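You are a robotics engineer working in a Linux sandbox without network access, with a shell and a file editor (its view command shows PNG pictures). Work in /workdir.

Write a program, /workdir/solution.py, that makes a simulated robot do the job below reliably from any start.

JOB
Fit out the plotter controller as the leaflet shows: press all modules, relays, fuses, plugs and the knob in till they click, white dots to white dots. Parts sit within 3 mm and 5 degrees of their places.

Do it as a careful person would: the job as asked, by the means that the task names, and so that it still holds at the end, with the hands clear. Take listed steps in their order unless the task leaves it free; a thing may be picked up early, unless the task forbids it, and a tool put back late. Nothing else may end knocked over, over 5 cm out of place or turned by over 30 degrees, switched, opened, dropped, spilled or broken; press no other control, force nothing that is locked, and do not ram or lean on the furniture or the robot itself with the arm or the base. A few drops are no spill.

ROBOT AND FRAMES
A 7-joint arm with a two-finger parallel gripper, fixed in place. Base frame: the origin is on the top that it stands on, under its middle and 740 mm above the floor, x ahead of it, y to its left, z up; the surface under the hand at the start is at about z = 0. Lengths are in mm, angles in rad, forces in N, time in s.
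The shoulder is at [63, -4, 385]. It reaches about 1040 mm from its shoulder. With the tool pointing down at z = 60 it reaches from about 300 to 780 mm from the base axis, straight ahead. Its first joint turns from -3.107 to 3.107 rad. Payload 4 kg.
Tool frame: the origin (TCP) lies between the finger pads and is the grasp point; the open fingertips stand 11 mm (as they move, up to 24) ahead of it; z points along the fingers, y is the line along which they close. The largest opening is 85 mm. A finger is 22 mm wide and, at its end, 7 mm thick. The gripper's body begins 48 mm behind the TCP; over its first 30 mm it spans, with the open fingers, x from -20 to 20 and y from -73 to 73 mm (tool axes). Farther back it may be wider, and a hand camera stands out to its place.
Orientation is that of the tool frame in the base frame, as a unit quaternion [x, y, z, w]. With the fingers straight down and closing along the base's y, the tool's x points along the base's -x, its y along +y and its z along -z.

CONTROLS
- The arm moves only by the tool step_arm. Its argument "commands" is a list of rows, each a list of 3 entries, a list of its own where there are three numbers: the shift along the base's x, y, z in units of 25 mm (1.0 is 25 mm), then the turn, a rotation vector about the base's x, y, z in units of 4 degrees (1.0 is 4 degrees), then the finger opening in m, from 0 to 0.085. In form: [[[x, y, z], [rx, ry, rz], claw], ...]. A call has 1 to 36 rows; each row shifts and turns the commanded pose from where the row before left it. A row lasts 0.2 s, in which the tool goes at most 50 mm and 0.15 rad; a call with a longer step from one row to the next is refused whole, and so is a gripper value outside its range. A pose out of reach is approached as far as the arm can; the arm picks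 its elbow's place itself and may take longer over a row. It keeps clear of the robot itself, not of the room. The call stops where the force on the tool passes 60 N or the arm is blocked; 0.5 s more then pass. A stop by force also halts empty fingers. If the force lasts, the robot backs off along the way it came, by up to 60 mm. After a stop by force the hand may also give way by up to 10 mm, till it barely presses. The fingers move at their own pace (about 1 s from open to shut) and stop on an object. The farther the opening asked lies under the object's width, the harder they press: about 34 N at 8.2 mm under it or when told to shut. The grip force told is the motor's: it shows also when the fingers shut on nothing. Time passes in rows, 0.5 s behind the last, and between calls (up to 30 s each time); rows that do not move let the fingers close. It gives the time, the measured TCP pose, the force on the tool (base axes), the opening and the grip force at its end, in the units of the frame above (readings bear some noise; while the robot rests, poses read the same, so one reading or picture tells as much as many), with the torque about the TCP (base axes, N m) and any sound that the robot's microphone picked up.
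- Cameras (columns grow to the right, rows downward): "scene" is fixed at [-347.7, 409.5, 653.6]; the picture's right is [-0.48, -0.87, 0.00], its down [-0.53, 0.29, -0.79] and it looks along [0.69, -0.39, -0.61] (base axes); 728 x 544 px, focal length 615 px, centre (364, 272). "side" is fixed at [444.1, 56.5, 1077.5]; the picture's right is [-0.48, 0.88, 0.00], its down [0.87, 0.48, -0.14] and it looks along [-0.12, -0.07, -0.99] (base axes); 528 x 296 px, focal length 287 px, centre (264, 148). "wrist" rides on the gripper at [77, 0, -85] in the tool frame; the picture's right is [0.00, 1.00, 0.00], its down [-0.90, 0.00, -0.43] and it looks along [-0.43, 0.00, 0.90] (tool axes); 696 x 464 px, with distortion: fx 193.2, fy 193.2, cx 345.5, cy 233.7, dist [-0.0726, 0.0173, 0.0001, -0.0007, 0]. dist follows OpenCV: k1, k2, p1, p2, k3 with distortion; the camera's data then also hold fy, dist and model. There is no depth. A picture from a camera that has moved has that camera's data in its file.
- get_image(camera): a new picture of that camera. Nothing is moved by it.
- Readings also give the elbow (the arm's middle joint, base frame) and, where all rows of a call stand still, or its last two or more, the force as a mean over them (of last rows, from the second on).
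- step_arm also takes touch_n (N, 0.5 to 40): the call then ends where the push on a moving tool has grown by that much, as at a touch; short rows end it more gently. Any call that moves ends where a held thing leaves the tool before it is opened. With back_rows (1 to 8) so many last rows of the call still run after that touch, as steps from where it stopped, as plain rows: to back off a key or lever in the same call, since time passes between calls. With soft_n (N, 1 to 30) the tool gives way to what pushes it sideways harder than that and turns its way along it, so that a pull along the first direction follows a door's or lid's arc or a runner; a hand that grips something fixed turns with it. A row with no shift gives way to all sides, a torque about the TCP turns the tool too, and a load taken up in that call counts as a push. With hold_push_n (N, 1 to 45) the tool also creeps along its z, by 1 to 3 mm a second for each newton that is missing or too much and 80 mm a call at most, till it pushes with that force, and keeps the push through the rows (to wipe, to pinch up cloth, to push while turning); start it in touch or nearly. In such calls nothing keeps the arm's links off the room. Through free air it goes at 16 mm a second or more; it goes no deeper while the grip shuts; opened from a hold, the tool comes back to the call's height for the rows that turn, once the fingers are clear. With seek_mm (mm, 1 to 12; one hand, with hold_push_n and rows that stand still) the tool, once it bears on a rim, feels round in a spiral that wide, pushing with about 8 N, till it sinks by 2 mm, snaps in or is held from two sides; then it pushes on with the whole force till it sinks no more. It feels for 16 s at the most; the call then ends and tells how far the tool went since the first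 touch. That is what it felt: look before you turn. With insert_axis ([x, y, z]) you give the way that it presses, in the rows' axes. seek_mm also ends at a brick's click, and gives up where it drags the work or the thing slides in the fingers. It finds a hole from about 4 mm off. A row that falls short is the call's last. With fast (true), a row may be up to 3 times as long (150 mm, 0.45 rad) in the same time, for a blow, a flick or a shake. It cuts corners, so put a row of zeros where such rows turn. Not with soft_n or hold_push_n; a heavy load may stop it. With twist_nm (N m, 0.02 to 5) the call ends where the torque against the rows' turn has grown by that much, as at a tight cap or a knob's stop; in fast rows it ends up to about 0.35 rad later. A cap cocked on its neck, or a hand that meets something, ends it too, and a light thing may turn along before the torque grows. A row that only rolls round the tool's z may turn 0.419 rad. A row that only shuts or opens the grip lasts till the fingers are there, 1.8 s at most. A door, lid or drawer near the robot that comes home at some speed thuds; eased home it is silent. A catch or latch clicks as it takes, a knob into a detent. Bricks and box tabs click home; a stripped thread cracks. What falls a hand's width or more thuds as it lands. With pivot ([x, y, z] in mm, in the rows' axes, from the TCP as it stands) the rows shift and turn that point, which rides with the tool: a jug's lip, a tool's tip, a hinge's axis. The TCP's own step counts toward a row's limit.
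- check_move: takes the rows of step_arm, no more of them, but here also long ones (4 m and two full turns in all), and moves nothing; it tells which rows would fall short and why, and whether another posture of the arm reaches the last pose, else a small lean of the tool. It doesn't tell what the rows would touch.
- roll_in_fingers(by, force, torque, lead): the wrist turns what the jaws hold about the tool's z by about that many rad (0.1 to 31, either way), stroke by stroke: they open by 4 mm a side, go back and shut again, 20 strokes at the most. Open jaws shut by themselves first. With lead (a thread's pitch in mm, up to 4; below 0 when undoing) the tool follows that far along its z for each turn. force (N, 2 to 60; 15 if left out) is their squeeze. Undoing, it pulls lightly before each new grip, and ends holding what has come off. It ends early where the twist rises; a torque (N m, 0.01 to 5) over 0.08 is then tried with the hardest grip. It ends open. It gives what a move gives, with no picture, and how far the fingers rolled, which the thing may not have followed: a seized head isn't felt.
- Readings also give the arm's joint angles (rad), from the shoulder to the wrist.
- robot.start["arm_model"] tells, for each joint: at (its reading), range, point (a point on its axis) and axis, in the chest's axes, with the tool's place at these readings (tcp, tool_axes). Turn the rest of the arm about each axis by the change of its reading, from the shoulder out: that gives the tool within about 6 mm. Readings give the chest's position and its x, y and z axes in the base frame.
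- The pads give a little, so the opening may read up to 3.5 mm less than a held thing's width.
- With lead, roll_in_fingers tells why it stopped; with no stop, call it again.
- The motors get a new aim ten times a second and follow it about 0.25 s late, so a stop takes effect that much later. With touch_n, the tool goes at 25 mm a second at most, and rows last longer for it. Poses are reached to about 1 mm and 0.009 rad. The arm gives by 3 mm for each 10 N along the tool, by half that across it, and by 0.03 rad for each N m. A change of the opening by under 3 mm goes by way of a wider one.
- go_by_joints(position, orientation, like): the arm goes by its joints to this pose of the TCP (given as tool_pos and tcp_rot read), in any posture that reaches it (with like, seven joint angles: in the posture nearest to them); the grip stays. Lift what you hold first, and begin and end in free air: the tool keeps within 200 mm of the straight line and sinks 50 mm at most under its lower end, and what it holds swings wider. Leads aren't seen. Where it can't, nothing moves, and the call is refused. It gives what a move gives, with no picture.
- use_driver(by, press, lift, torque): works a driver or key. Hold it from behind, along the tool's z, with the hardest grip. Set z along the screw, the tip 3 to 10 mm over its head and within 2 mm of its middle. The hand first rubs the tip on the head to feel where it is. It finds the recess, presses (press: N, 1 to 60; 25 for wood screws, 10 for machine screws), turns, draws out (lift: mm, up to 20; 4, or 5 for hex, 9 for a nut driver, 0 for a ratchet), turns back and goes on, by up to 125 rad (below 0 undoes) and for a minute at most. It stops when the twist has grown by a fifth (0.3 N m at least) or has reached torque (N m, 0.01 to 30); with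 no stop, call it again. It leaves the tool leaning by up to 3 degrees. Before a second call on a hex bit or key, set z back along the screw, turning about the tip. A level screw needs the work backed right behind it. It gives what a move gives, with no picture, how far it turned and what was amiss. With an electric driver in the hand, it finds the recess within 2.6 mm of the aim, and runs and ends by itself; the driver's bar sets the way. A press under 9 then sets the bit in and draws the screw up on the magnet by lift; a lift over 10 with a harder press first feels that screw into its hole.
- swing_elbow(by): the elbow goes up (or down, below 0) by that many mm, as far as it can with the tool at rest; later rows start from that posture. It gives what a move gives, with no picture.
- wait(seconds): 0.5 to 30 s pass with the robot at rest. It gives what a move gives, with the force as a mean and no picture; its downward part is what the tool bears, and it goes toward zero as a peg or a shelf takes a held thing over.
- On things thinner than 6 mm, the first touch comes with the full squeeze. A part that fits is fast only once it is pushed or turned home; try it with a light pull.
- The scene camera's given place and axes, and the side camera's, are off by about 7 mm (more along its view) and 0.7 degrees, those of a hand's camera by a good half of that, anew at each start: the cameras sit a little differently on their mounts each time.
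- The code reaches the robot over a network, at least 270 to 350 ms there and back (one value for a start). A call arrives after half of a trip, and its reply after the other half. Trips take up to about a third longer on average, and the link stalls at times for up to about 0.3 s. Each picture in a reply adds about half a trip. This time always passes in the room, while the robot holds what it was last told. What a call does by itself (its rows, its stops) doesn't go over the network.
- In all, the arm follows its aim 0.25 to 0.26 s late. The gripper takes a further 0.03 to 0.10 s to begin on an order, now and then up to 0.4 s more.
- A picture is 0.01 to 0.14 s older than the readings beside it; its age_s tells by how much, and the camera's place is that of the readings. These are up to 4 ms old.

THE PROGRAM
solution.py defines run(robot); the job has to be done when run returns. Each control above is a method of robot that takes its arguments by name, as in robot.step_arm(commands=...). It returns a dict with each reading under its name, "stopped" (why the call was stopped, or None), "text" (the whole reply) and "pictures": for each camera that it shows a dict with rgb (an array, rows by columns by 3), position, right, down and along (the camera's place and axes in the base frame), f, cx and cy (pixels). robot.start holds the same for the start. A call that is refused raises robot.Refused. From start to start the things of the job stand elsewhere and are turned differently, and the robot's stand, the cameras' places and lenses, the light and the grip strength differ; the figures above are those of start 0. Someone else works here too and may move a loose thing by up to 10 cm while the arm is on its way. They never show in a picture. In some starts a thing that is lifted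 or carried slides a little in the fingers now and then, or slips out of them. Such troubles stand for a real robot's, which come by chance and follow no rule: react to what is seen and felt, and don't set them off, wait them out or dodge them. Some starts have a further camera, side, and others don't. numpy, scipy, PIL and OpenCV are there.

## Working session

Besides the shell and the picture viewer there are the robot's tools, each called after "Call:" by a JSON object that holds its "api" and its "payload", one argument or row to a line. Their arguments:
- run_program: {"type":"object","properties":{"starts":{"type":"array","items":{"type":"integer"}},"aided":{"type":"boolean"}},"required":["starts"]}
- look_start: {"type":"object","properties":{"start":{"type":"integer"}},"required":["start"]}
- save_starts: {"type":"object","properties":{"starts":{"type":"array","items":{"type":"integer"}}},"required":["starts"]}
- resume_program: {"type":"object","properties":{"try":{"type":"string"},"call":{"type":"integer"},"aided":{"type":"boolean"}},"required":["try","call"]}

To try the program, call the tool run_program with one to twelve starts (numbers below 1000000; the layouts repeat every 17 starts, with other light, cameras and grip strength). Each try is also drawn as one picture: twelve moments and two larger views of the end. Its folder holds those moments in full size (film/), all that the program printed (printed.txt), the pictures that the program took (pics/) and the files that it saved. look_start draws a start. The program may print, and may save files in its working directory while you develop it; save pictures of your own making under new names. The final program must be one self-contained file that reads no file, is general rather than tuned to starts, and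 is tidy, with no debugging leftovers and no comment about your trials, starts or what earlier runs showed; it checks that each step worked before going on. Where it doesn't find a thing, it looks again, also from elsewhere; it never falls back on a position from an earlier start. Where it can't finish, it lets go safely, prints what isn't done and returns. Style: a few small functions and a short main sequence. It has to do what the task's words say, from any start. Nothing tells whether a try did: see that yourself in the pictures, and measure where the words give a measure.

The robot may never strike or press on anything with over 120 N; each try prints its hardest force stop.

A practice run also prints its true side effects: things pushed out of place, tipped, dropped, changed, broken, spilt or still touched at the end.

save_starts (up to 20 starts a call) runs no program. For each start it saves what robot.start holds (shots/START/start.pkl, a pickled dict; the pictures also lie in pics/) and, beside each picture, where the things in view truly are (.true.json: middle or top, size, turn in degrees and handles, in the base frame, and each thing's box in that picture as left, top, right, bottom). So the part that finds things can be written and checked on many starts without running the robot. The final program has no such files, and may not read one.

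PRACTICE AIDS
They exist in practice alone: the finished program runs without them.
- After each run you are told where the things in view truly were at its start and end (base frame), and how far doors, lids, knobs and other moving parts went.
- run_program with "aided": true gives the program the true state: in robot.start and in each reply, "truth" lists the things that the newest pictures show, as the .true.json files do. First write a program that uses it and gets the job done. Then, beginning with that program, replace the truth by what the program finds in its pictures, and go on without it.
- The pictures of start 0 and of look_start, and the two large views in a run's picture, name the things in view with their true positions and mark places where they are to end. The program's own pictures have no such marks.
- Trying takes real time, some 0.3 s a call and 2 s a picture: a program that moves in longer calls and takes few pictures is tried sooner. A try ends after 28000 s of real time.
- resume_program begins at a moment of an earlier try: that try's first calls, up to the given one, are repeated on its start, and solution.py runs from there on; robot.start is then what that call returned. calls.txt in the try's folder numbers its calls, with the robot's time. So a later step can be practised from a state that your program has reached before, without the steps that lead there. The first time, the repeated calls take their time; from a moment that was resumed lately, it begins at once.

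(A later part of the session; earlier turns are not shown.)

```bash
cd /workdir && sed -n 1,420p solution.py
```

```text
"""Fits out the plotter controller: finds each part, stands it up if need be, and presses it into its socket.

Lengths are in mm, forces in N and angles in degrees, except for joint angles. A pose is a 4 x 4 matrix.
"""
import contextlib
import copy
import functools
import itertools
from dataclasses import dataclass

import cv2
import numpy as np
from scipy import ndimage
from scipy.optimize import least_squares
from scipy.spatial.transform import Rotation

X, Y, Z = np.eye(3)


class Setback(Exception):
    """A step did not work out; the caller looks again and tries anew."""


class NoWay(Setback):
    """The arm cannot get there."""


# ---------------------------------------------------------------- geometry

def unit(v):
    return v / np.maximum(np.linalg.norm(v, axis=-1, keepdims=True), 1e-9)


def make_pose(axes, origin):
    axes, origin = np.asarray(axes, float), np.asarray(origin, float)
    pose = np.zeros(np.broadcast_shapes(axes.shape[:-2], origin.shape[:-1]) + (4, 4))
    pose[..., :3, :3], pose[..., :3, 3], pose[..., 3, 3] = axes, origin, 1
    return pose


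def shift(by):
    return make_pose(np.eye(3), by)


def turn(axis, degrees=1.0):
    vectors = np.radians(degrees)[..., None] * np.asarray(axis, float)
    axes = Rotation.from_rotvec(vectors.reshape(-1, 3)).as_matrix()
    return make_pose(axes.reshape(vectors.shape + (3,)), np.zeros(3))


def flat_pose(place):
    """The pose on the table for (x, y, yaw)."""
    place = np.asarray(place, float)
    return shift(place * (1, 1, 0)) @ turn(Z, place[..., 2])


def nudged(pose, step):
    """The pose shifted by step[:3] and turned about its own origin by step[3:], both in base axes."""
    return make_pose(turn(step[3:])[:3, :3] @ pose[:3, :3], pose[:3, 3] + step[:3])


def step_between(start, goal):
    spin = Rotation.from_matrix(goal[:3, :3] @ start[:3, :3].T).as_rotvec(degrees=True)
    return np.r_[goal[:3, 3] - start[:3, 3], spin]


def apply(pose, points):
    return np.asarray(points, float) @ np.swapaxes(pose[..., :3, :3], -1, -2) + pose[..., None, :3, 3]


def heading(v):
    return np.degrees(np.arctan2(v[..., 1], v[..., 0]))


def grid(*axes):
    return np.stack(np.meshgrid(*axes, indexing='ij'), -1).reshape(-1, len(axes)).astype(float)


inverse = np.linalg.inv


def heights(poses, halves):
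    """The lowest and highest levels of boxes."""
    reach = (np.abs(poses[..., 2, :3]) * halves).sum(-1)
    return poses[..., 2, 3] - reach, poses[..., 2, 3] + reach


@dataclass
class Boxes:
    """Oriented boxes, for telling what would touch what."""
    poses: np.ndarray
    halves: np.ndarray

    def __add__(self, other):
        return Boxes(np.concatenate([self.poses, other.poses]), np.concatenate([self.halves, other.halves]))

    def above(self, level):
        """The boxes that reach above the level."""
        tall = heights(self.poses, self.halves)[1] > level
        return Boxes(self.poses[tall], self.halves[tall])

    def distances(self, points):
        """From each point to each box."""
        planes, points = np.float32(inverse(self.poses)).transpose(1, 2, 0), np.float32(points)
        outside = np.array([np.abs(points @ plane[:3] + plane[3]) - half for plane, half in zip(planes, np.float32(self.halves.T))])
        return np.sqrt((np.maximum(outside, 0) ** 2).sum(0)) + np.minimum(outside.max(0), 0)

    def leave_sight(self, target, eyes):
        """For each eye, whether the boxes leave it a free view of the target."""
        return self.distances(target + np.linspace(0.3, 1, 15)[:, None, None] * (eyes - target)).min((0, 2)) > 8

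    def gaps(self, movers, poses, limit):
        """For each pose of the movers, their least gap to these boxes, up to the limit."""
        if len(poses) > 400:
            return np.concatenate([self.gaps(movers, half, limit) for half in np.array_split(poses, 2)])
        placed = poses[:, None] @ movers.poses
        near = self.distances(placed[..., :3, 3]) < np.linalg.norm(movers.halves, axis=1)[:, None] + limit
        near &= heights(placed, movers.halves)[0][..., None] < heights(self.poses, self.halves)[1] + limit
        pose, mover, box = np.nonzero(near)
        relative = inverse(self.poses)[box] @ placed[pose, mover]
        own = np.swapaxes(relative[:, :3, :3], 1, 2)
        axes = np.concatenate([np.broadcast_to(np.eye(3), own.shape), own]
                              + [unit(np.cross(own, edge) + 1e-6) for edge in (X, Y, Z)], 1)
        apart = (np.abs(axes @ relative[:, :3, 3:]) - np.abs(axes) @ self.halves[box, :, None]
                 - np.abs(axes @ relative[:, :3, :3]) @ movers.halves[mover, :, None])
        least = np.full(len(poses), float(limit))
        np.minimum.at(least, pose, apart[..., 0].max(1, initial=-np.inf))
        return least


def box(material, x, y, z, round_about=-1):
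    """A solid; each span is (from, to) or a half width about zero. It is a cylinder if given an axis."""
    spans = [span if isinstance(span, tuple) else (-span, span) for span in (x, y, z)]
    return material, np.sort(spans), round_about


def about(middle, half):
    return middle - half, middle + half


def ring(material, x, y, half_x, half_y, wall, z):
    return ([box(material, about(x + side * (half_x - wall / 2), wall / 2), about(y, half_y), z) for side in (-1, 1)]
            + [box(material, about(x, half_x), about(y + side * (half_y - wall / 2), wall / 2), z) for side in (-1, 1)])


def disc(material, x, y, radius, z):
    return box(material, about(x, radius), about(y, radius), z, 2)


class Model:
    """A rigid thing made of boxes and cylinders."""

    def __init__(self, solids):
        names, spans, round_about = zip(*solids)
        self.solids, self.spans, self.round_about = solids, np.array(spans, float), np.array(round_about)
        self.materials, self.made_of = np.unique(names, return_inverse=True)
        self.low, self.high = self.spans[..., 0].min(0), self.spans[..., 1].max(0)
        self.middle, self.radius = (self.low + self.high) / 2, np.linalg.norm(self.high - self.low) / 2

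    def shifted(self, by):
        return [(name, spans + np.array(by)[:, None], axis) for name, spans, axis in self.solids]

    def boxes(self, pose=np.eye(4), margin=0.0):
        return Boxes(pose @ shift(self.spans.mean(2)), np.ptp(self.spans, axis=2) / 2 + margin)

    def hull(self, pose=np.eye(4), margin=0.0):
        return Boxes(pose @ shift([self.middle]), np.array([(self.high - self.low) / 2 + margin]))

    def lowest(self, pose):
        boxes = self.boxes(pose)
        return heights(boxes.poses, boxes.halves)[0].min()

    def cast(self, origin, rays):
        """For unit rays from one point: how far they go, and the face hit (3 * material + axis; -1 for none)."""
        rays, ends = np.float32(rays + 1e-7), np.float32(self.spans - origin[:, None])
        grazing = (ends[..., 0] * ends[..., 1]).sum(1)
        solid, ray = np.nonzero(ends.mean(2) @ rays.T > np.where(grazing > 0, np.abs(grazing) ** 0.5, -np.inf)[:, None])
        (low, high), ways = ends.T.take(solid, 2), rays.T.take(ray, 1)
        enter, leave = np.minimum(low / ways, high / ways), np.maximum(low / ways, high / ways)
        for axis in set(self.round_about) - {-1}:
            across = np.ix_([axis - 1, axis - 2], self.round_about[solid] == axis)
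            (u, v), (du, dv) = (low[across] + high[across]) / 2, ways[across]
            inside = (du * du + dv * dv) * (high[across][0] - u) ** 2 - (u * dv - v * du) ** 2
            root = np.sign(inside) * np.sqrt(np.abs(inside))
            enter[across], leave[across] = ((u * du + v * dv + side * root) / (du * du + dv * dv) for side in (-1, 1))
        reach = enter.max(0)
        hits = np.flatnonzero((reach < leave.min(0)) & (reach > 0))
        hits = hits[np.argsort(-reach[hits])]
        depth, face = np.full(len(rays), np.inf, np.float32), np.full(len(rays), -1)
        depth[ray[hits]], face[ray[hits]] = reach[hits], 3 * self.made_of[solid[hits]] + enter[:, hits].argmax(0)
        return depth, face

# ---------------------------------------------------------------- what the things look like

COLOURS = dict(table=(130, 151, 166), wood=(200, 184, 156), grey=(95, 97, 105), white=(215, 215, 215),
               black=(25, 25, 27), pcb=(38, 98, 62), print=(100, 130, 108), ink=(35, 60, 45), green=(55, 150, 80),
               orange=(205, 110, 50), red=(175, 55, 55), yellow=(210, 175, 55), blue=(45, 90, 175),
               purple=(90, 50, 125), metal=(150, 148, 148), gold=(150, 125, 75), screen=(35, 38, 42), text=(115, 140, 190))
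COLOURS.update({'dark ' + name: 0.75 * np.array(COLOURS[name]) for name in ('green', 'orange')})

LEAFLET_LEAN = turn(X, 60)
LEAFLET = Model([box('white', 210, (0, 300), (-2, 0))]
                + [box(name, x, y, (0, 0.1)) for name, x, y in (
                    ('ink', (-190, -115), (198, 238)), ('ink', (-78, 26), (22, 77)), ('ink', (77, 176), (12, 79)),
                    ('print', (-86, -14), (195, 232)), ('print', (2, 66), (184, 216)), ('print', (114, 190), (195, 235)),
                    ('print', (-200, -132), (99, 150)), ('print', (-65, 182), (99, 161)), ('print', (-200, -101), (10, 75)))])
LEAFLET_STAND = Model([box('white', 210, (3, 155), (0, 3))])
BIN = Model([box('white', (-305, -x), (y, 462), (z, 78)) for x, y, z in ((0, 22, 30), (9, 9, 30), (22, 0, 30), (8, 22, 0))]
            + [box('contents', (-305, -45), (50, 462), (78, 140))])
BIN_SIGHT = Model([box('white', (-6, 0), (0, 462), (0, 75)), box('white', (-150, 0), (0, 6), (0, 75)),
                   box('table', (-5, 22), (-40, 440), (-1, 0)), box('table', (-100, 22), (-40, 5), (-1, 0))])
WALLS = Model([box('wall', (-500, 1300), (480, 700), (0, 1500)), box('wall', (1070, 1300), (-600, 700), (0, 1500))])
TABLE = Model([box('table', 2000, 2000, (-50, 0))])
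SURVEY = np.array([(130 + 240 * i, -200 + 140 * side * (-1) ** i, 0) for i in range(4) for side in (1, -1)])
SURVEY_SPANS = (0, 1070), (-570, 170), (4, 21)

TRAY_TOP = 9.0
TRAY_SIGHT = Model([box('wood', 115, 120, (0, TRAY_TOP)), box('table', 145, 165, (-1, 0))])
TRAY_PLACES = shift([-262 * X, 262 * X])
NESTS = ([(x, 78.5, 10.4, 13, 3) for x in (-78, -26, 26, 78)] + [(-55, -5, 22, 11.7, 3), (46, -5, 16.2, 15, 3)],
         [(x, 78.5, 13, 7, 5) for x in (-78, -26, 26, 78)] + [(-78, 5, 10.5, 7, 5)]
         + [(x, 5, 11.6, 4.7, 6.3) for x in (-10, 50.5)] + [(x, -70, 9.3, 10.8, 4) for x in (-70, -10)])
TRAYS = [Model([box('wood', 115, 120, (0, TRAY_TOP))]
               + [wall for *nest, height in nests for wall in ring('grey', *nest, 2.5, (TRAY_TOP, TRAY_TOP + height))])
         for nests in NESTS]


@dataclass(eq=False)
class Kind:
    """A kind of part, with its origin amid the tips of its pins.

    Fitted, it has the board's axes and its origin lies seat above the circuit board. Spins are the turns about its z
    that leave it the same, and rests the (roll, pitch) in which it can lie.
    """
    name: str
    colour: str
    model: Model
    socket: Model
    places: list
    seat: float
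    spins: tuple = (0,)
    rests: tuple = ((0, 0), (90, 0), (-90, 0), (0, 90), (0, -90), (180, 0))
    more_handles: tuple = ()


def pins(xs, ys, length):
    return [box('gold', about(x, 0.35), about(y, 0.35), (0, length)) for x in xs for y in ys]


def row(count, pitch=2.54):
    return (np.arange(count) - (count - 1) / 2) * pitch


def plug(name, colour, poles, places):
    half = 2.5 * poles
    return Kind(name, colour, Model(
        [box(colour, half, 6, (7.9, 22)), box('dark ' + colour, half - 1.5, 3, (0, 7.9))]
        + [disc('black', x, 1, 1.65, (21, 22.02)) for x in row(poles, 5.08)]
        + [box('metal', about(x, 1.9), (-6.02, -5), about(16, 1.9), 1) for x in row(poles, 5.08)]),
        Model(ring(colour, 0, 0, half + 0.9, 4.85, 1.5, (0, 10))), places, 2.9)


def fuse(colour, place):
    return Kind(colour + ' fuse', colour, Model(
        [box(colour, 9.4, 2.4, (6.6, 18.7))] + [box('metal', about(x, 2.4), 0.4, (0, 6.6)) for x in (-4.65, 4.65)]),
        Model([box('black', 9.15, 2.45, (0, 9.2)), box(colour, 13.6, 6.5, (0, 0.02))]), [place], 3.2, (0, 180), ((90, 0),))


MOTOR_PLUG = plug('motor plug', 'green', 4, [(x, 54) for x in (-80, -38, 4, 46)])
POWER_PLUG = plug('power plug', 'orange', 3, [(86, 54)])
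DRIVER = Kind('driver', 'purple', Model(
    [box('metal', 6, (-4, 9), (10.3, 21.8)), box('purple', 7.5, 10.15, (8.6, 10.3)),
     disc('white', -3.1, -7.5, 1.9, (10, 10.32)), disc('white', 3.6, -7.6, 1.4, (10, 11.3))]
    + [box('grey', about(x, 0.85), (-4.02, 9.02), (14, 21.82)) for x in row(4, 2.75)]
    + [box('black', about(x, 1.15), 10.1, (6.1, 8.6)) for x in (-6.35, 6.35)] + pins((-6.35, 6.35), row(8), 6.1)),
    Model([box('black', about(x, 1.85), 10.8, (0, 8.2)) for x in (-6.35, 6.35)]
          + [disc('black', 0, 3, 2.8, (0, 7.5)), disc('white', -3, -14.7, 2.3, (0, 0.02))]),
    [(x, 10) for x in (-80, -38, 4, 46)], 2.1, rests=((0, 0), (-96, 0), (118, 0), (0, 98), (0, -98), (180, 0)),
    more_handles=(box('edges', 7.5, 10.15, (7, 10.3)),))
PROCESSOR = Kind('processor', 'red', Model(
    [box('red', 22.4, 8.9, (12.7, 14.3)), box('metal', (-22.9, -15.4), 3.7, (14.3, 18.3)),
     disc('white', -11, -5, 1.95, (14, 14.32)), box('metal', about(14.4, 2.2), 2, (14.3, 15.8)),
     box('black', about(1.4, 4.5), 4.5, (14.3, 15.3))]
    + [box('black', 18.8, about(y, 1.25), (6.6, 12.7)) for y in (-7.62, 7.62)] + pins(row(15), (-7.62, 7.62), 6.6)),
    Model([box('black', 19.6, about(y, 1.85), (0, 8.1)) for y in (-7.62, 7.62)] + [disc('white', -11, -13.5, 2.3, (0, 0.02))]),
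    [(-76, -42)], 1.9, more_handles=(box('edges', 18.8, 8.9, (6.6, 14.3)),))
DISPLAY = Kind('display', 'black', Model(
    [box('grey', 19.8, 13.7, (6, 15.9)), box('screen', 17, (-7, 10.8), (15, 15.92)), disc('white', -14.2, -10.4, 1.9, (15, 15.92))]
    + pins(row(10), [11], 6) + pins(row(4), [-11], 6)),
    Model([box('black', 13.2, about(11, 1.95), (0, 8.1)), box('black', 5.6, about(-11, 1.95), (0, 8.1)),
           disc('white', -14, -18, 2.3, (0, 0.02))]), [(-18, -42)], 2.4)
RELAY = Kind('relay', 'blue', Model(
    [box('blue', 7.45, 9.3, (6.5, 21.8)), box('white', 7, (5.2, 8.2), (21, 21.82)), box('text', 5.2, (-2.6, -0.4), (21, 21.82))]
    + pins(row(5), [6.5], 6.5) + pins(row(2), [-6.5], 6.5)),
    Model([box('black', 6.95, about(6.5, 1.95), (0, 8.1)), box('black', 3.15, about(-6.5, 1.95), (0, 8.1)),
           box('white', 7.6, about(12, 1.55), (0, 0.02))]), [(56, -44), (88, -44)], 2.3)
KNOB = Kind('knob', 'black', Model([disc('black', 0, 0, 9.1, (0, 15.9)), disc('metal', 0, 0, 8, (15, 16.1))]),
            Model([box('metal', 5.5, 5.5, (0, 6)), disc('metal', 0, 0, 4.3, (6, 10)), disc('metal', 0, 0, 2.9, (10, 22))]),
            [(25, -44)], 12, tuple(range(0, 360, 15)), ((0, 0), (90, 0), (180, 0)))
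LEAFLET_ORDER = (MOTOR_PLUG, POWER_PLUG, DRIVER, fuse('yellow', (86, -10)), fuse('red', (86, 22)),
                 PROCESSOR, DISPLAY, RELAY, KNOB)

PCB = 20.0
BOARD_BASE = Model([box('grey', 115, 80, (0, 10)), box('pcb', 105, 70, (10, PCB))])
BOARD = Model(BOARD_BASE.solids + [solid for kind in LEAFLET_ORDER for place in kind.places
                                   for solid in kind.socket.shifted((*place, PCB))])
BOARD_SIGHTS = [(x, y, PCB) for x, y in ((-70, 40), (70, 40), (70, -40), (-70, -40), (0, 0))]
DOTS = [(x, -4.7, PCB, 2.3) for x in (-83, -41, 1, 43)] + [(-32, -59.9, PCB, 2.3)]
SCREWS = [(x, y, PCB + 0.9, 2.5) for x in (-100, 100) for y in (-65, 65)]
VIAS = [(x, y, PCB, 0.8) for x, y in (
    (-87.3, 39.3), (-43.6, 41.6), (19.1, 40.6), (7.8, 31.3), (34.5, 33.8), (56.9, 40.8), (-67.6, -12), (-56.8, -1.3),
    (-19.8, -5), (3.6, -27.7), (5.7, -33.9), (5.4, -43.1), (-46.3, -48.9), (45, -24.3), (60.7, -14.8), (-97, -27.7),
    (-65.3, 11.1), (-63.7, 20.8))]
MARKS = np.array(DOTS + SCREWS + VIAS)

# ---------------------------------------------------------------- the arm and its hand

SHOULDER, UPPER_ARM, FOREARM, WRIST_TO_TCP = np.array([60, 0, 384.8]), 420.8, 314.4, 309.5
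CAMERA_MOUNT = shift((76.9, 0, -84.7)) @ turn(Y, -25.5) @ turn(Z, 90)
POINTING_DOWN = turn(Y, 180)
STAND = Model([box('plate', (-90, 120), (-128, 212), (70, 100)), box('foot', (-95, 105), 95, (0, 70)),
               box('column', about(60, 45), 45, (100, 300)), box('pole', about(-52, 30), about(172, 30), (100, 1500)),
               box('flange', about(-52, 44), about(172, 44), (100, 115)), box('head', about(-52, 90), about(172, 90), (790, 1500))])
TRUNK = Model([box('room for the shoulder', about(60, 85), 85, (130, 480))]).boxes()


def tip_reach(opening):
    """How far the fingertips stand ahead of the TCP."""
    return np.sqrt(57.15 ** 2 - (opening / 2 - 5.2) ** 2) - 32.95


def hand_model(opening, sweep=0.0):
    """The pads exactly, the rest with room to spare, while the fingers open further by sweep."""
    tip, inner = tip_reach(opening), (opening + sweep) / 2
    solids = [box(name, width, (side * opening / 2, side * (inner + thick)), (tip - back, tip - front))
              for name, width, thick, back, front in (('pad', 11, 7, 38, 0), ('finger', 11, 15, 42, 6),
                                                      ('knuckle', 17, 34, 62, 38)) for side in (-1, 1)]
    solids += [box('links', width, min(inner + out, 77), (-100, tip - front))
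               for width, out, front in ((22, 20, 54), (17, 46, 56), (17, 58, 72))]
    return Model(solids + [box('body', 41, 43, (-215, -92)), box('connector', (-59, -30), 24, (-128, -76)),
                           box('camera', (38, 103), 18, (-128, -76)), box('sensor', (30, 84), 54, (-168, -124))])


def wrist_of(poses):
    """From the shoulder to the wrist, for each pose of the tool."""
    return poses[:, :3, 3] - WRIST_TO_TCP * poses[:, :3, 2] - SHOULDER


class Kinematics:
    def __init__(self, start):
        model = start['arm_model']
        chest = np.array(start['chest position'])
        self.rest, self.axes = np.array(model['at']), unit(np.array(model['axis']))
        self.points, self.limits = np.array(model['point']) + chest, np.array(model['range'])
        self.limits[0, 1] = 2.1  # The arm cannot get past the pole beside it.
        self.tool = make_pose(Rotation.from_matrix(np.transpose(model['tool_axes'])).as_matrix(), model['tcp'] + chest)

    def forward(self, joints):
        """The tool's pose and the joints' places for each row of joint angles."""
        chain, places = np.eye(4), []
        for point, axis, angle in zip(self.points, self.axes, np.degrees(joints - self.rest).T):
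            chain = chain @ shift(point) @ turn(axis, angle) @ shift(-point)
            places.append(apply(chain, [point])[:, 0])
        return chain @ self.tool, np.stack(places, 1)

    @staticmethod
    def backward(poses, swivel, flipped):
        """Joint angles with the elbow swung out by swivel, leaving aside the links' small sideways offsets."""
        def euler(m, near):
            angles = np.stack([np.arctan2(m[:, 1, 2], m[:, 0, 2]), np.arccos(np.clip(m[:, 2, 2], -1, 1)),
                               np.arctan2(m[:, 2, 1], -m[:, 2, 0])], 1)
            other = np.cos(angles[:, 0] - near) < 0
            angles[other] = angles[other] * (1, -1, 1) + (np.pi, 0, np.pi)
            return (angles + np.pi) % (2 * np.pi) - np.pi

        wrist = wrist_of(poses)
        span, bearing = np.linalg.norm(wrist, axis=1), heading(wrist)
        bend = np.arccos(np.clip((span ** 2 - UPPER_ARM ** 2 - FOREARM ** 2) / (2 * UPPER_ARM * FOREARM), -1, 1))
        lean = np.arccos(wrist[:, 2] / span) - np.arctan2(FOREARM * np.sin(bend), UPPER_ARM + FOREARM * np.cos(bend))
        upper = turn(unit(wrist), swivel) @ turn(Z, bearing) @ turn(Y, np.degrees(lean))
        hand = np.swapaxes(upper @ turn(Y, np.degrees(bend)), 1, 2) @ poses @ turn(Z, 180)
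        return np.c_[euler(upper, np.radians(bearing)) * (1, 1, -1), bend, euler(hand, np.pi * flipped) * (-1, 1, -1)]

    def pulled(self, joints, pose):
        """The posture near these joint angles that comes closest to the pose."""
        for _ in range(12):
            here, *moved = self.forward(joints + np.r_[np.zeros((1, 7)), 1e-3 * np.eye(7)])[0]
            weights = np.repeat((1, 5), 3)
            slopes = np.transpose([step_between(here, there) * weights for there in moved]) * 1e3
            step = slopes.T @ np.linalg.solve(slopes @ slopes.T + 400 * np.eye(6), step_between(here, pose) * weights)
            joints = np.clip(joints + step / max(1, 4 * np.abs(step).max()), *(self.limits + (0.06, -0.06)).T)
            joints[3] = max(joints[3], 0.3)
        return joints

    def slack(self, joints):
        """How far the tightest joint is from its end, or the elbow from being stretched."""
        room = np.minimum(joints - self.limits[:, 0], self.limits[:, 1] - joints)
        room[..., 3] = np.minimum(2 * room[..., 3], joints[..., 3] - 0.25)
        return room.min(-1)

    @staticmethod
    def link_gaps(places, obstacles):
        """How far the links stay from the obstacles, and the wrist from the shoulder."""
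        share = np.linspace(0.2, 1, 7)[:, None, None]
        beads = np.concatenate([places[:, a] + share * (places[:, b] - places[:, a]) for a, b in ((1, 3), (3, 5), (5, 6))])
        column = SHOULDER * (1, 1, 0) + np.clip(beads[13:, :, 2:], 100, SHOULDER[2]) * Z
        return np.minimum(obstacles.above(50).distances(beads).min((0, 2)) - 52, np.linalg.norm(beads[13:] - column, axis=2).min(0) - 115)

    def postures(self, paths, obstacles, current):
        """For each path of poses, the cost of the best posture along it (inf for none) and its first joint angles."""
        costs, chosen = np.full(len(paths), np.inf), np.zeros((len(paths), 7))
        if not len(paths):
            return costs, chosen
        for swivel, flipped in itertools.product((0, 12, -12, 25, -25, 40, -40, 55, -55, 70, -70), (0, 1)):
            joints = self.backward(paths.reshape(-1, 4, 4), swivel, flipped).reshape(len(paths), -1, 7)
            slack = self.slack(joints).min(1)
            nimble = np.hypot(np.sin(joints[..., 5]), 0.5 * np.cos(joints[..., 4])).min(1)
            cost = (abs(swivel) / 40 + 0.05 * np.abs(joints[:, 0] - current).max(1) + 3 * np.maximum(np.abs(joints[:, 0, 4]) - 1.8, 0)
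                    + 5 * np.maximum(0.3 - slack, 0) + 5 * np.maximum(0.35 - nimble, 0))
            smooth = np.abs(np.diff(joints, axis=1)).max((1, 2), initial=0) < 0.7
```

```bash
cd /workdir && sed -n 420,860p solution.py
```

```text
            smooth = np.abs(np.diff(joints, axis=1)).max((1, 2), initial=0) < 0.7
            rows = np.flatnonzero((slack > 0.08) & smooth & (cost < costs))
            if len(rows):
                gaps = self.link_gaps(self.forward(joints[rows].reshape(-1, 7))[1], obstacles)
                rows = rows[gaps.reshape(len(rows), -1).min(1) > 15]
                costs[rows], chosen[rows] = cost[rows], joints[rows, 0]
        return costs, chosen

    def waypoints(self, start, goal):
        """The start, the goal, and postures that may be of use on the way."""
        nodes = [start, goal]
        line = np.linspace(start, goal, 5)
        poses = self.forward(line)[0]
        for joints, pose in zip(line[::4], poses[::4]):
            outward = unit((pose[:3, 3] - SHOULDER) * (1, 1, 0))
            ways = np.array([(0, 40), (0, 110), (0, 260), (70, 0), (-70, 20), (120, 120), (-120, 120)]) @ (outward, Z)
            for by in (*ways, -90 * pose[:3, 2]):
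                nodes.append(self.pulled(joints, shift(by) @ pose))
            nodes += [np.r_[np.radians(heading(outward)), 0.1, 0, 1.5, other[4:]] for other in (start, goal)]
        nodes += [np.r_[0.7 * joints[0], joints[1:]] for joints in nodes]
        poses[:, :3, 3] = np.linspace(poses[0, :3, 3], poses[-1, :3, 3], 5) + 25 * Z
        return np.array(nodes + [self.pulled(joints, pose) for joints, pose in zip(line[1:-1], poses[1:-1])])

    def route(self, start, goal, hand, obstacles):
        """Postures from start to goal such that turning the joints evenly between them touches nothing."""
        def gaps(joints):
            poses, places = self.forward(joints)
            return np.minimum((obstacles + TRUNK).gaps(hand, poses, 18), self.link_gaps(places, obstacles) + 8)

        nodes = self.waypoints(start, goal)
        tools = self.forward(np.linspace(nodes[:, None], nodes, 3).reshape(-1, 7))[0][:, :3, 3].reshape(3, len(nodes), -1, 3)
        lengths = 0.3 + np.linalg.norm(nodes[:, None] - nodes, axis=2) + np.linalg.norm(np.diff(tools, axis=0), axis=3).sum(0) / 120
        needed = np.full(len(nodes), 17.0)
        needed[:2] = gaps(nodes[:2]) - 2
        reached, queue = {}, [(0.0, [0])]
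        while queue and 1 not in reached:
            queue.sort(key=lambda entry: -entry[0] - (entry[1][-1] != 1) * lengths[entry[1][-1], 1])
            length, path = queue.pop()
            a, b = ([0] + path)[-2:]
            if b in reached:
                continue
            share = np.linspace(0, 1, int(9 * lengths[a, b]))
            if (gaps(nodes[a] + share[:, None] * (nodes[b] - nodes[a])) >= min(needed[a], needed[b])).all():
                reached[b] = path
                queue += [(length + lengths[b, c], path + [c]) for c in range(len(nodes)) if c not in reached]
        if 1 not in reached:
            raise NoWay('no free way for the arm')
        return [joints for a, b in itertools.pairwise(nodes[reached[1]]) for joints in self.legs(a, b)]

    def legs(self, start, goal):
        """Splits a joint move until the tool neither strays far from the straight line nor sinks."""
        way = self.forward(np.linspace(start, goal, 15))[0][:, :3, 3]
        if np.abs(way - np.linspace(way[0], way[-1], 15)).max() < 110 and way[:, 2].min() > way[[0, -1], 2].min() - 30:
            return [goal]
        return self.legs(start, (start + goal) / 2) + self.legs((start + goal) / 2, goal)


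class Arm:
    """Moves the robot and keeps its newest readings. The pose of a held part is given in the tool's frame."""

    def __init__(self, robot):
        self.robot, self.kinematics = robot, Kinematics(robot.start)
        self.mount, self.gains, self.held, self.clicks = CAMERA_MOUNT, np.ones(3), None, 0
        self.read(robot.start)
        self.aim, self.asked = self.pose, min(self.opening, 85.0)

    def read(self, reply):
        self.pose = make_pose(Rotation.from_quat(reply['tcp_rot']).as_matrix(), reply['tool_pos'])
        self.joints, self.opening = np.array(reply['joint angles']), reply['grip_width']
        self.force = np.array(reply.get('mean force', reply['ft_force']))
        self.stopped = reply['stopped']
        self.clicks += sum(line.startswith('heard') and ('snap' in line or 'click' in line) for line in reply['text'].splitlines())
        if self.stopped:
            self.aim = self.pose
        if self.held and (self.opening < 2.5 or 'left the tool' in (self.stopped or '')):
            name, self.held = self.held.kind.name, None
            raise Setback(f'the {name} slipped out of the fingers')

    def call(self, control, **arguments):
        try:
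            self.read(control(**arguments))
        except self.robot.Refused as refusal:
            self.aim = self.pose
            raise NoWay(refusal) from None

    def send(self, steps, **options):
        rows = [[(step[:3] / 25).tolist(), (step[3:] / 4).tolist(), float(self.asked) / 1000] for step in steps]
        self.call(self.robot.step_arm, commands=rows, **options)

    def glide(self, goal, pace=12.0, rest=1, **options):
        """Goes straight to the goal, by pace mm a row."""
        step = step_between(self.aim, goal)
        count = int(min(max(np.linalg.norm(step[:3]) / pace, np.linalg.norm(step[3:]) / 4), 34 - rest)) + 1
        self.aim = goal
        self.send([step / count] * count + [np.zeros(6)] * rest, **options)

    def settle(self, goal, **options):
        """Goes to the goal and corrects what the fingertips miss it by."""
        self.glide(nudged(self.aim, step_between(self.pose, goal)), rest=2, **options)
        for _ in range(6):
            if np.abs(apply(goal, [25 * Z]) - apply(self.pose, [25 * Z])).max() < 0.45 or self.stopped:
                break
            self.glide(nudged(self.aim, 0.6 * step_between(self.pose, goal)))

    def set_fingers(self, opening):
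        self.asked = np.clip(opening, 0, 85)
        self.send([np.zeros(6)] * 3)

    def hand(self):
        boxes = hand_model(self.opening).boxes()
        return boxes + self.held.kind.model.hull(self.held.pose) if self.held else boxes

    def swing(self, joints):
        """Turns the joints evenly to these angles; if that is refused, leads the tool the same way and returns False."""
        count = int(min(12 * np.abs(joints - self.joints).sum() + 2, 37))
        way = self.kinematics.forward(np.linspace(self.joints, joints, count))[0]
        self.aim = way[-1]
        try:
            self.call(self.robot.go_by_joints, position=self.aim[:3, 3].tolist(), like=joints.tolist(),
                      orientation=Rotation.from_matrix(self.aim[:3, :3]).as_quat().tolist())
            return True
        except NoWay:
            with contextlib.suppress(NoWay):
                self.send([step_between(*pair) for pair in itertools.pairwise(way)], touch_n=10)
            self.aim = self.pose
            return False

    def travel(self, pose, joints, obstacles):
        """Goes round the obstacles to the pose, in about that posture."""
        goal = self.kinematics.pulled(joints, pose)
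        for _ in range(3):
            for joints in self.kinematics.route(self.joints, goal, self.hand(), obstacles):
                before = self.joints
                arrived = self.swing(joints)
                if self.stopped or np.linalg.norm(self.force) > 8:
                    self.swing(before)
                    raise Setback('the arm met something on its way')
                if not arrived:
                    break
            else:
                return
        raise NoWay('the robot refuses to go there')

    def look(self):
        picture = self.robot.get_image(camera='wrist')['pictures']['wrist']
        return View({**picture, 'rgb': picture['rgb'] * self.gains}, self.opening, self.mount, self.joints)


# ---------------------------------------------------------------- pictures

def tones(rgb):
    """Log brightness, red against green, and yellow against blue."""
    return np.log(np.float32(rgb) + 12) @ np.float32([[1 / 3, 1, 0.5], [1 / 3, -1, 0.5], [1 / 3, 0, -1]])


def sample(image, pixels):
    """The image's values at (..., 2) pixels; zero outside of it."""
    flat = pixels.reshape(-1, 2).astype(np.float32)
    rows = np.resize(flat, (len(flat) // 1024 + 1, 1024, 2))
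    values = cv2.remap(image, rows, None, cv2.INTER_LINEAR)
    return values.reshape((-1,) + image.shape[2:])[:len(flat)].reshape(pixels.shape[:-1] + image.shape[2:])


class View:
    """A picture, with the known things that may hide others; for the hand's camera, give the opening and the mount."""

    def __init__(self, picture, opening=None, mount=CAMERA_MOUNT, joints=None):
        axes = np.transpose([picture['right'], picture['down'], picture['along']])
        self.tool = make_pose(Rotation.from_matrix(axes).as_matrix(), picture['position']) @ inverse(CAMERA_MOUNT)
        self.camera, self.rgb = self.tool @ mount, np.float32(picture['rgb'])
        self.focal = np.array([picture['f'], picture.get('fy', picture['f'])])
        self.centre, self.lens = np.array([picture['cx'], picture['cy']]), np.array(picture.get('dist', np.zeros(5)), float)
        self.free = np.pad(np.ones(self.rgb[4:, 4:, 0].shape, np.uint8), 2)
        self.things, self.joints, self.opening = [], joints, opening
        if opening is not None:
            solids = hand_model(opening).solids
            self.things.append((Model(solids[:2]), self.tool))
            self.mask(Model(solids[4:]), self.tool)

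    def mask(self, model, pose):
        """Leaves out what the model covers."""
        height, width = self.free.shape
        rays = self.rays(grid(np.arange(1.5, height, 4), np.arange(1.5, width, 4))[:, ::-1])
        _, face = model.cast((self.camera - pose)[:3, 3] @ pose[:3, :3], rays @ pose[:3, :3])
        self.free = self.free & cv2.erode(cv2.resize(np.uint8(face < 0).reshape(height // 4, -1), (width, height)), np.ones((5, 5)))

    def rays(self, pixels):
        bent = (np.asarray(pixels, float) - self.centre) / self.focal
        flat = cv2.undistortPointsIter(bent[:, None], np.eye(3), self.lens, None, None, (cv2.TERM_CRITERIA_COUNT, 15, 0))
        return unit(np.c_[flat[:, 0], np.ones(len(flat))]) @ self.camera[:3, :3].T

    def project(self, points):
        local = (points - self.camera[:3, 3]) @ self.camera[:3, :3]
        x, y = (np.clip(local[..., i] / np.maximum(local[..., 2], 1e-3), -4, 4) for i in (0, 1))
        k1, k2, p1, p2, k3 = self.lens
        square = x * x + y * y
        scale = 1 + square * (k1 + square * (k2 + square * k3)) + 2 * (p1 * y + p2 * x)
        return np.stack([x * scale + p2 * square, y * scale + p1 * square], -1) * self.focal + self.centre

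    def shows(self, points):
        return sample(self.free, self.project(points)) > 0


# ---------------------------------------------------------------- finding the large things

def surface(model, spacing, facing=Z):
    """Points on the model as seen from afar, with their tones."""
    across = np.arange(-model.radius, model.radius, spacing)
    slanted = turn(facing, 17)[:3, :3] @ np.c_[np.cross(Y, facing), Y]
    eye = model.middle + 3000 * facing
    rays = unit(model.middle + grid(across, across) @ slanted.T - eye)
    depth, face = model.cast(eye, rays)
    hit = face >= 0
    return eye + depth[hit, None] * rays[hit], tones([COLOURS[model.materials[f // 3]] for f in face[hit]])


def likeness(points, expected, places, views, step):
    """For each (x, y, yaw), how well the pictures' tones at the points correlate with the expected ones."""
    weights, total, count = np.float32((0.4, 1, 1)), 0, 0
    world = np.float32(apply(flat_pose(places), points))
    for view in views:
        pixels = view.project(world)
        seen = np.float32(sample(view.free, pixels))[..., None]
        blur = max(0.6, 0.3 * step * view.focal[0] / view.camera[2, 3])
        found = sample(cv2.GaussianBlur(tones(view.rgb), (0, 0), blur), pixels)
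        number = seen.sum(1, keepdims=True) + 1e-3
        a, b = ((v - (v * seen).sum(1, keepdims=True) / number) * seen * weights for v in (found, expected))
        total, count = total + 2 * (a * b).sum((1, 2)), count + (a * a + b * b).sum((1, 2))
    return total / (count + 0.3 * len(points) * np.var(expected * weights, 0).sum())


def locate(surfaces, places, views, step):
    """The place at which all of the surfaces are seen best, refined on ever finer grids."""
    around = grid((-1, 0, 1), (-1, 0, 1), (-0.5, 0, 0.5))
    for keep in (12, 6, 3, 1, 1, 1, 1, 1):
        scores = np.concatenate([np.maximum([likeness(*each, some, views, step) for each in surfaces], 0).prod(0)
                                 for some in np.array_split(places, len(places) // 400 + 1)])
        best, step = places[np.argsort(-scores)[:keep]], step * 0.62
        places = (best[:, None] + step * around).reshape(-1, 3)
    return flat_pose(best[0])


def places_in(frame, xs, ys, yaws):
    places = grid(xs, ys, yaws)
    return np.c_[apply(frame, places)[:, :2], places[:, 2] + heading(frame[:3, 0])]


def find_workplace(views):
    """The middle between the two trays, with y away from the robot and toward the leaflet."""
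    points, expected = surface(TRAY_SIGHT, 24)
    places = np.concatenate([places_in(turn(Z, yaw), range(-630, 631, 30), range(120, 511, 30), [0]) for yaw in range(0, 360, 6)])
    return locate([(apply(place, points), expected) for place in TRAY_PLACES], places, views, 30)


def find_board(views, near):
    places = places_in(near, range(-160, 161, 20), range(-220, 141, 20), range(0, 360, 12))
    return locate([surface(Model(BOARD.solids + [box('table', 130, 95, (-1, 0))]), 7)], places, views, 20)


def find_leaflet(views, workplace):
    points, expected = surface(LEAFLET, 14)
    places = places_in(workplace, range(-220, 221, 20), range(60, 321, 20), range(-16, 17, 8))
    return locate([(apply(LEAFLET_LEAN, points), expected)], places, views, 20)


def find_tray(views, near):
    places = places_in(near, range(-120, 121, 20), range(-120, 121, 20), range(-30, 31, 10))
    return locate([surface(TRAY_SIGHT, 8)], places, views, 20)


def find_bin(views, leaflet):
    places = places_in(leaflet, np.arange(-620, -220, 12), np.arange(-420, -180, 16), (-4, 0, 4))
    return locate([surface(BIN_SIGHT, 7, unit(X + Z))], places, views, 12)


def white_balance(views, leaflet):
    """The gains that make the leaflet's paper grey."""
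    points = apply(leaflet, surface(LEAFLET, 10)[0])
    white = np.percentile(np.concatenate([sample(view.rgb, view.project(points))[view.shows(points)] for view in views]), 75, 0)
    return np.float32(np.clip(white.mean() / white, 0.85, 1.15))


# ---------------------------------------------------------------- fitting a model to pictures

CONTRAST = np.float32([[0.33, 0.7, 0.35], [0.33, -0.7, 0.35], [0.33, 0, -0.7]])
FREE = np.eye(6)
FLAT = FREE[[0, 1, 5]]


def blurred(image, sigma):
    return cv2.GaussianBlur(np.float32(image), (0, 0), sigma).reshape(image.shape)


def spread(image, known, sigma):
    """The local mean of the image where it is known, carried on into the rest."""
    both = np.dstack([image * known[..., None], known])
    both = blurred(both, sigma) + 1e-4 * both.mean((0, 1)) + 1e-12
    return both[..., :-1] / both[..., -1:]


def plausible(seen, own):
    """The colour nearest to the seen one that light, shade and glare can make of a material's own."""
    level, own_level = seen.mean(-1, keepdims=True), own.mean(-1, keepdims=True)
    tint, own_tint = seen - level, own - own_level
    strength = (tint * own_tint).sum(-1, keepdims=True) / ((own_tint ** 2).sum(-1, keepdims=True) + 1)
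    level = np.clip(level, 0.5 * own_level - 10, 1.5 * own_level + 25)
    expected = level + np.clip(strength, 0.45, 1.5) * own_tint
    return expected + np.clip(seen - expected, -0.04 * level, 0.04 * level)


def lit(rgb):
    """The picture of a part, brightened if what the part lies on is in the shade."""
    floors = np.float32([COLOURS[name] for name in ('table', 'wood', 'pcb')])
    floor = floors[np.argmax(unit(floors) @ np.median(rgb, (0, 1)))]
    return rgb * float(np.clip(0.85 * floor.sum() / (np.percentile(rgb.sum(2), 75) + 1), 1, 2.2))


class Patch:
    """The part of a view about a point, resampled as if the camera were aimed at it."""

    def __init__(self, view, middle, radius, spacing):
        self.eye, self.spacing = view.camera[:3, 3], spacing
        self.distance, self.along = np.linalg.norm(middle - self.eye), unit(middle - self.eye)
        across = unit(np.cross(self.along, (0.8, 0.5, 0.1)))
        self.axes, steps = np.array([across, np.cross(self.along, across)]), np.arange(-radius, radius + 0.01, spacing)
        points = middle + grid(steps, steps) @ self.axes
        self.rays, self.shape = unit(points - self.eye), (len(steps), len(steps))
        pixels = view.project(points).reshape(self.shape + (2,))
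        self.rgb, self.free = lit(sample(view.rgb, pixels)), sample(view.free, pixels) > 0
        self.pixel = spacing / np.linalg.norm(np.diff(pixels, axis=0), axis=2).mean()
        self.hidden_from = np.inf
        for model, pose in view.things:
            self.hidden_from = np.minimum(self.hidden_from, self.cast(model, pose)[0].ravel() + 3)

    def cast(self, model, pose):
        depth, face = model.cast((self.eye - pose[:3, 3]) @ pose[:3, :3], self.rays @ pose[:3, :3])
        return depth.reshape(self.shape), np.where(depth < self.hidden_from, face, -1).reshape(self.shape)

    def draw(self, model, pose, blur):
        """The patch, the model drawn over its background in the best-fitting colours, and the model's depth."""
        depth, face = self.cast(model, pose)
        faces = np.unique(face[face >= 0])
        sigma = np.hypot(blur, 0.8 * self.pixel) / self.spacing
        seen, cover = blurred(self.rgb, blur / self.spacing), blurred(face[..., None] == np.r_[-1, faces], sigma)
        ground = cover[..., :1] * spread(seen, (cover[..., 0] > 0.95) & self.free, sigma + 1.2 / self.spacing)
        own = np.float32([COLOURS[model.materials[f // 3]] for f in faces]).reshape(-1, 3)
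        shares = cover[self.free, 1:]
        colours = np.linalg.solve(shares.T @ shares + 0.5 * np.eye(len(faces)), shares.T @ (seen - ground)[self.free] + 0.5 * own)
        drawn = ground + cover[..., 1:] @ np.float32(plausible(colours, own))
        return seen, drawn, spread(np.where(face < 0, 0, depth - self.distance)[..., None], face >= 0, sigma) + self.distance

    def compare(self, model, pose, blur):
        """The misfit, and the normal equations for a step of the pose."""
        seen, drawn, depth = self.draw(model, pose, blur)
        error = (seen - drawn) @ CONTRAST
        square = (error ** 2).sum(2) / 12 ** 2
        slopes = np.stack(np.gradient(drawn @ CONTRAST, self.spacing, axis=(0, 1)), -1)
        used = self.free & ((slopes ** 2).sum((2, 3)) > 9)
        rays, depth = self.rays[used.ravel()], depth[used]
        pull = slopes[used] @ self.axes
        pull = (pull - (pull @ rays[..., None]) * self.along) * (self.distance / depth)[..., None]
        lever = np.radians(self.eye + depth * rays - pose[:3, 3])
        weight = (1 + square[used]) ** -0.5
        rows = (np.dstack([pull, np.cross(lever[:, None], pull)]) * weight[:, None, None]).reshape(-1, 6)
        return np.log1p(square[self.free]).sum() * self.spacing ** 2, rows.T @ rows, -rows.T @ (error[used] * weight[:, None]).ravel()


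def refine(model, pose, patches, freedom, blurs):
    """The pose that fits the patches best, moved only along the rows of freedom, and its misfit."""
    drift = np.zeros(6)
    for blur in blurs:
        misfit, matrix, vector = (sum(terms) for terms in zip(*(patch.compare(model, pose, blur) for patch in patches)))
        matrix = freedom @ matrix @ freedom.T
        step = np.linalg.solve(matrix + (1e-4 * np.trace(matrix) + 1) * np.eye(len(freedom)), freedom @ vector) @ freedom
        drift = 1.4 * step / max(1, np.abs(step / (1, 1, 1, 5, 5, 5)).max()) + 0.6 * drift * (drift @ vector > 0)
        pose = nudged(pose, drift)
    return pose, misfit


# ---------------------------------------------------------------- the board's marks

def sight_marks(view, board, reach):
    """The marks that are found within reach of where they are expected, and their pixels."""
    step = 0.15 + reach / 40
    wide, narrow = (step * np.arange(-count, count + 1) for count in (int((reach + 3.4) / step), int(3.4 / step)))
    matches = []
    for *mark, radius in MARKS:
        pixels = view.project(apply(board, mark + grid(wide, wide, [0]))).reshape(len(wide), -1, 2)
        spot = blurred(np.hypot(narrow, narrow[:, None]) < radius, 0.5 / step)
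        match = cv2.matchTemplate(sample(view.rgb, pixels)[..., 0], spot, cv2.TM_CCOEFF_NORMED)
        matches.append(np.maximum(match, 0) * view.shows(apply(board, [mark])))
    shifts = grid(*[row(len(matches[0]), step)] * 2, [0])
    together = shifts[sum(cv2.dilate(match, np.ones((5, 5))) ** 4 for match in matches).argmax()]
    matches = np.reshape(matches, (len(MARKS), -1)) * (np.linalg.norm(shifts - together, axis=1) < 3.5)
    good = matches.max(1) > 0.72
    return MARKS[good, :3], view.project(apply(board, (MARKS[:, :3] + shifts[matches.argmax(1)])[good]))


def fit_marks(views, board, mount, calibrate=False):
    """The board's pose and, to calibrate, the camera's true mount, with the marks that bear them out."""
    def changed(step):
        return nudged(board, step[:3] @ FLAT), nudged(mount, step[3:]) if calibrate else mount

    def errors(step):
        pose, camera = changed(step)
        for view in views:
            view.camera = view.tool @ camera
        found = [view.project(apply(pose, marks)) - pixels for view, (marks, pixels) in zip(views, sights)]
        return np.r_[np.concatenate(found).ravel(), 0.01 * step]

    for reach in (15, 8, 3, 1.5):
        sights = [sight_marks(view, board, reach) for view in views]
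        step = least_squares(errors, np.zeros(9 if calibrate else 3), loss='cauchy', f_scale=reach / 5).x
        agree = np.hypot(*errors(step)[:-len(step)].reshape(-1, 2).T) < 1
        board, mount = changed(step)
    return board, mount, np.concatenate([marks for marks, _ in sights])[agree]


# ---------------------------------------------------------------- finding the parts

CELL = 2
HUES = dict(green=0.3, orange=0.4, purple=0.12, yellow=0.45, red=0.35, blue=0.45)  # with the least chroma that counts


@dataclass(eq=False)
class Part:
    """A part as seen: how well it matches, and by how much it beats its other poses."""
    kind: Kind
    pose: np.ndarray
    match: float = 1.0
    lead: float = 9.0

    @property
    def sure(self):
        """Whether its pose is known well enough to fit it."""
        return self.plain or self.match > 0.3 and self.lead > 6

    @property
    def plain(self):
        """Whether there is no call for a further look."""
        return self.match > 0.56 and self.lead > 3
```

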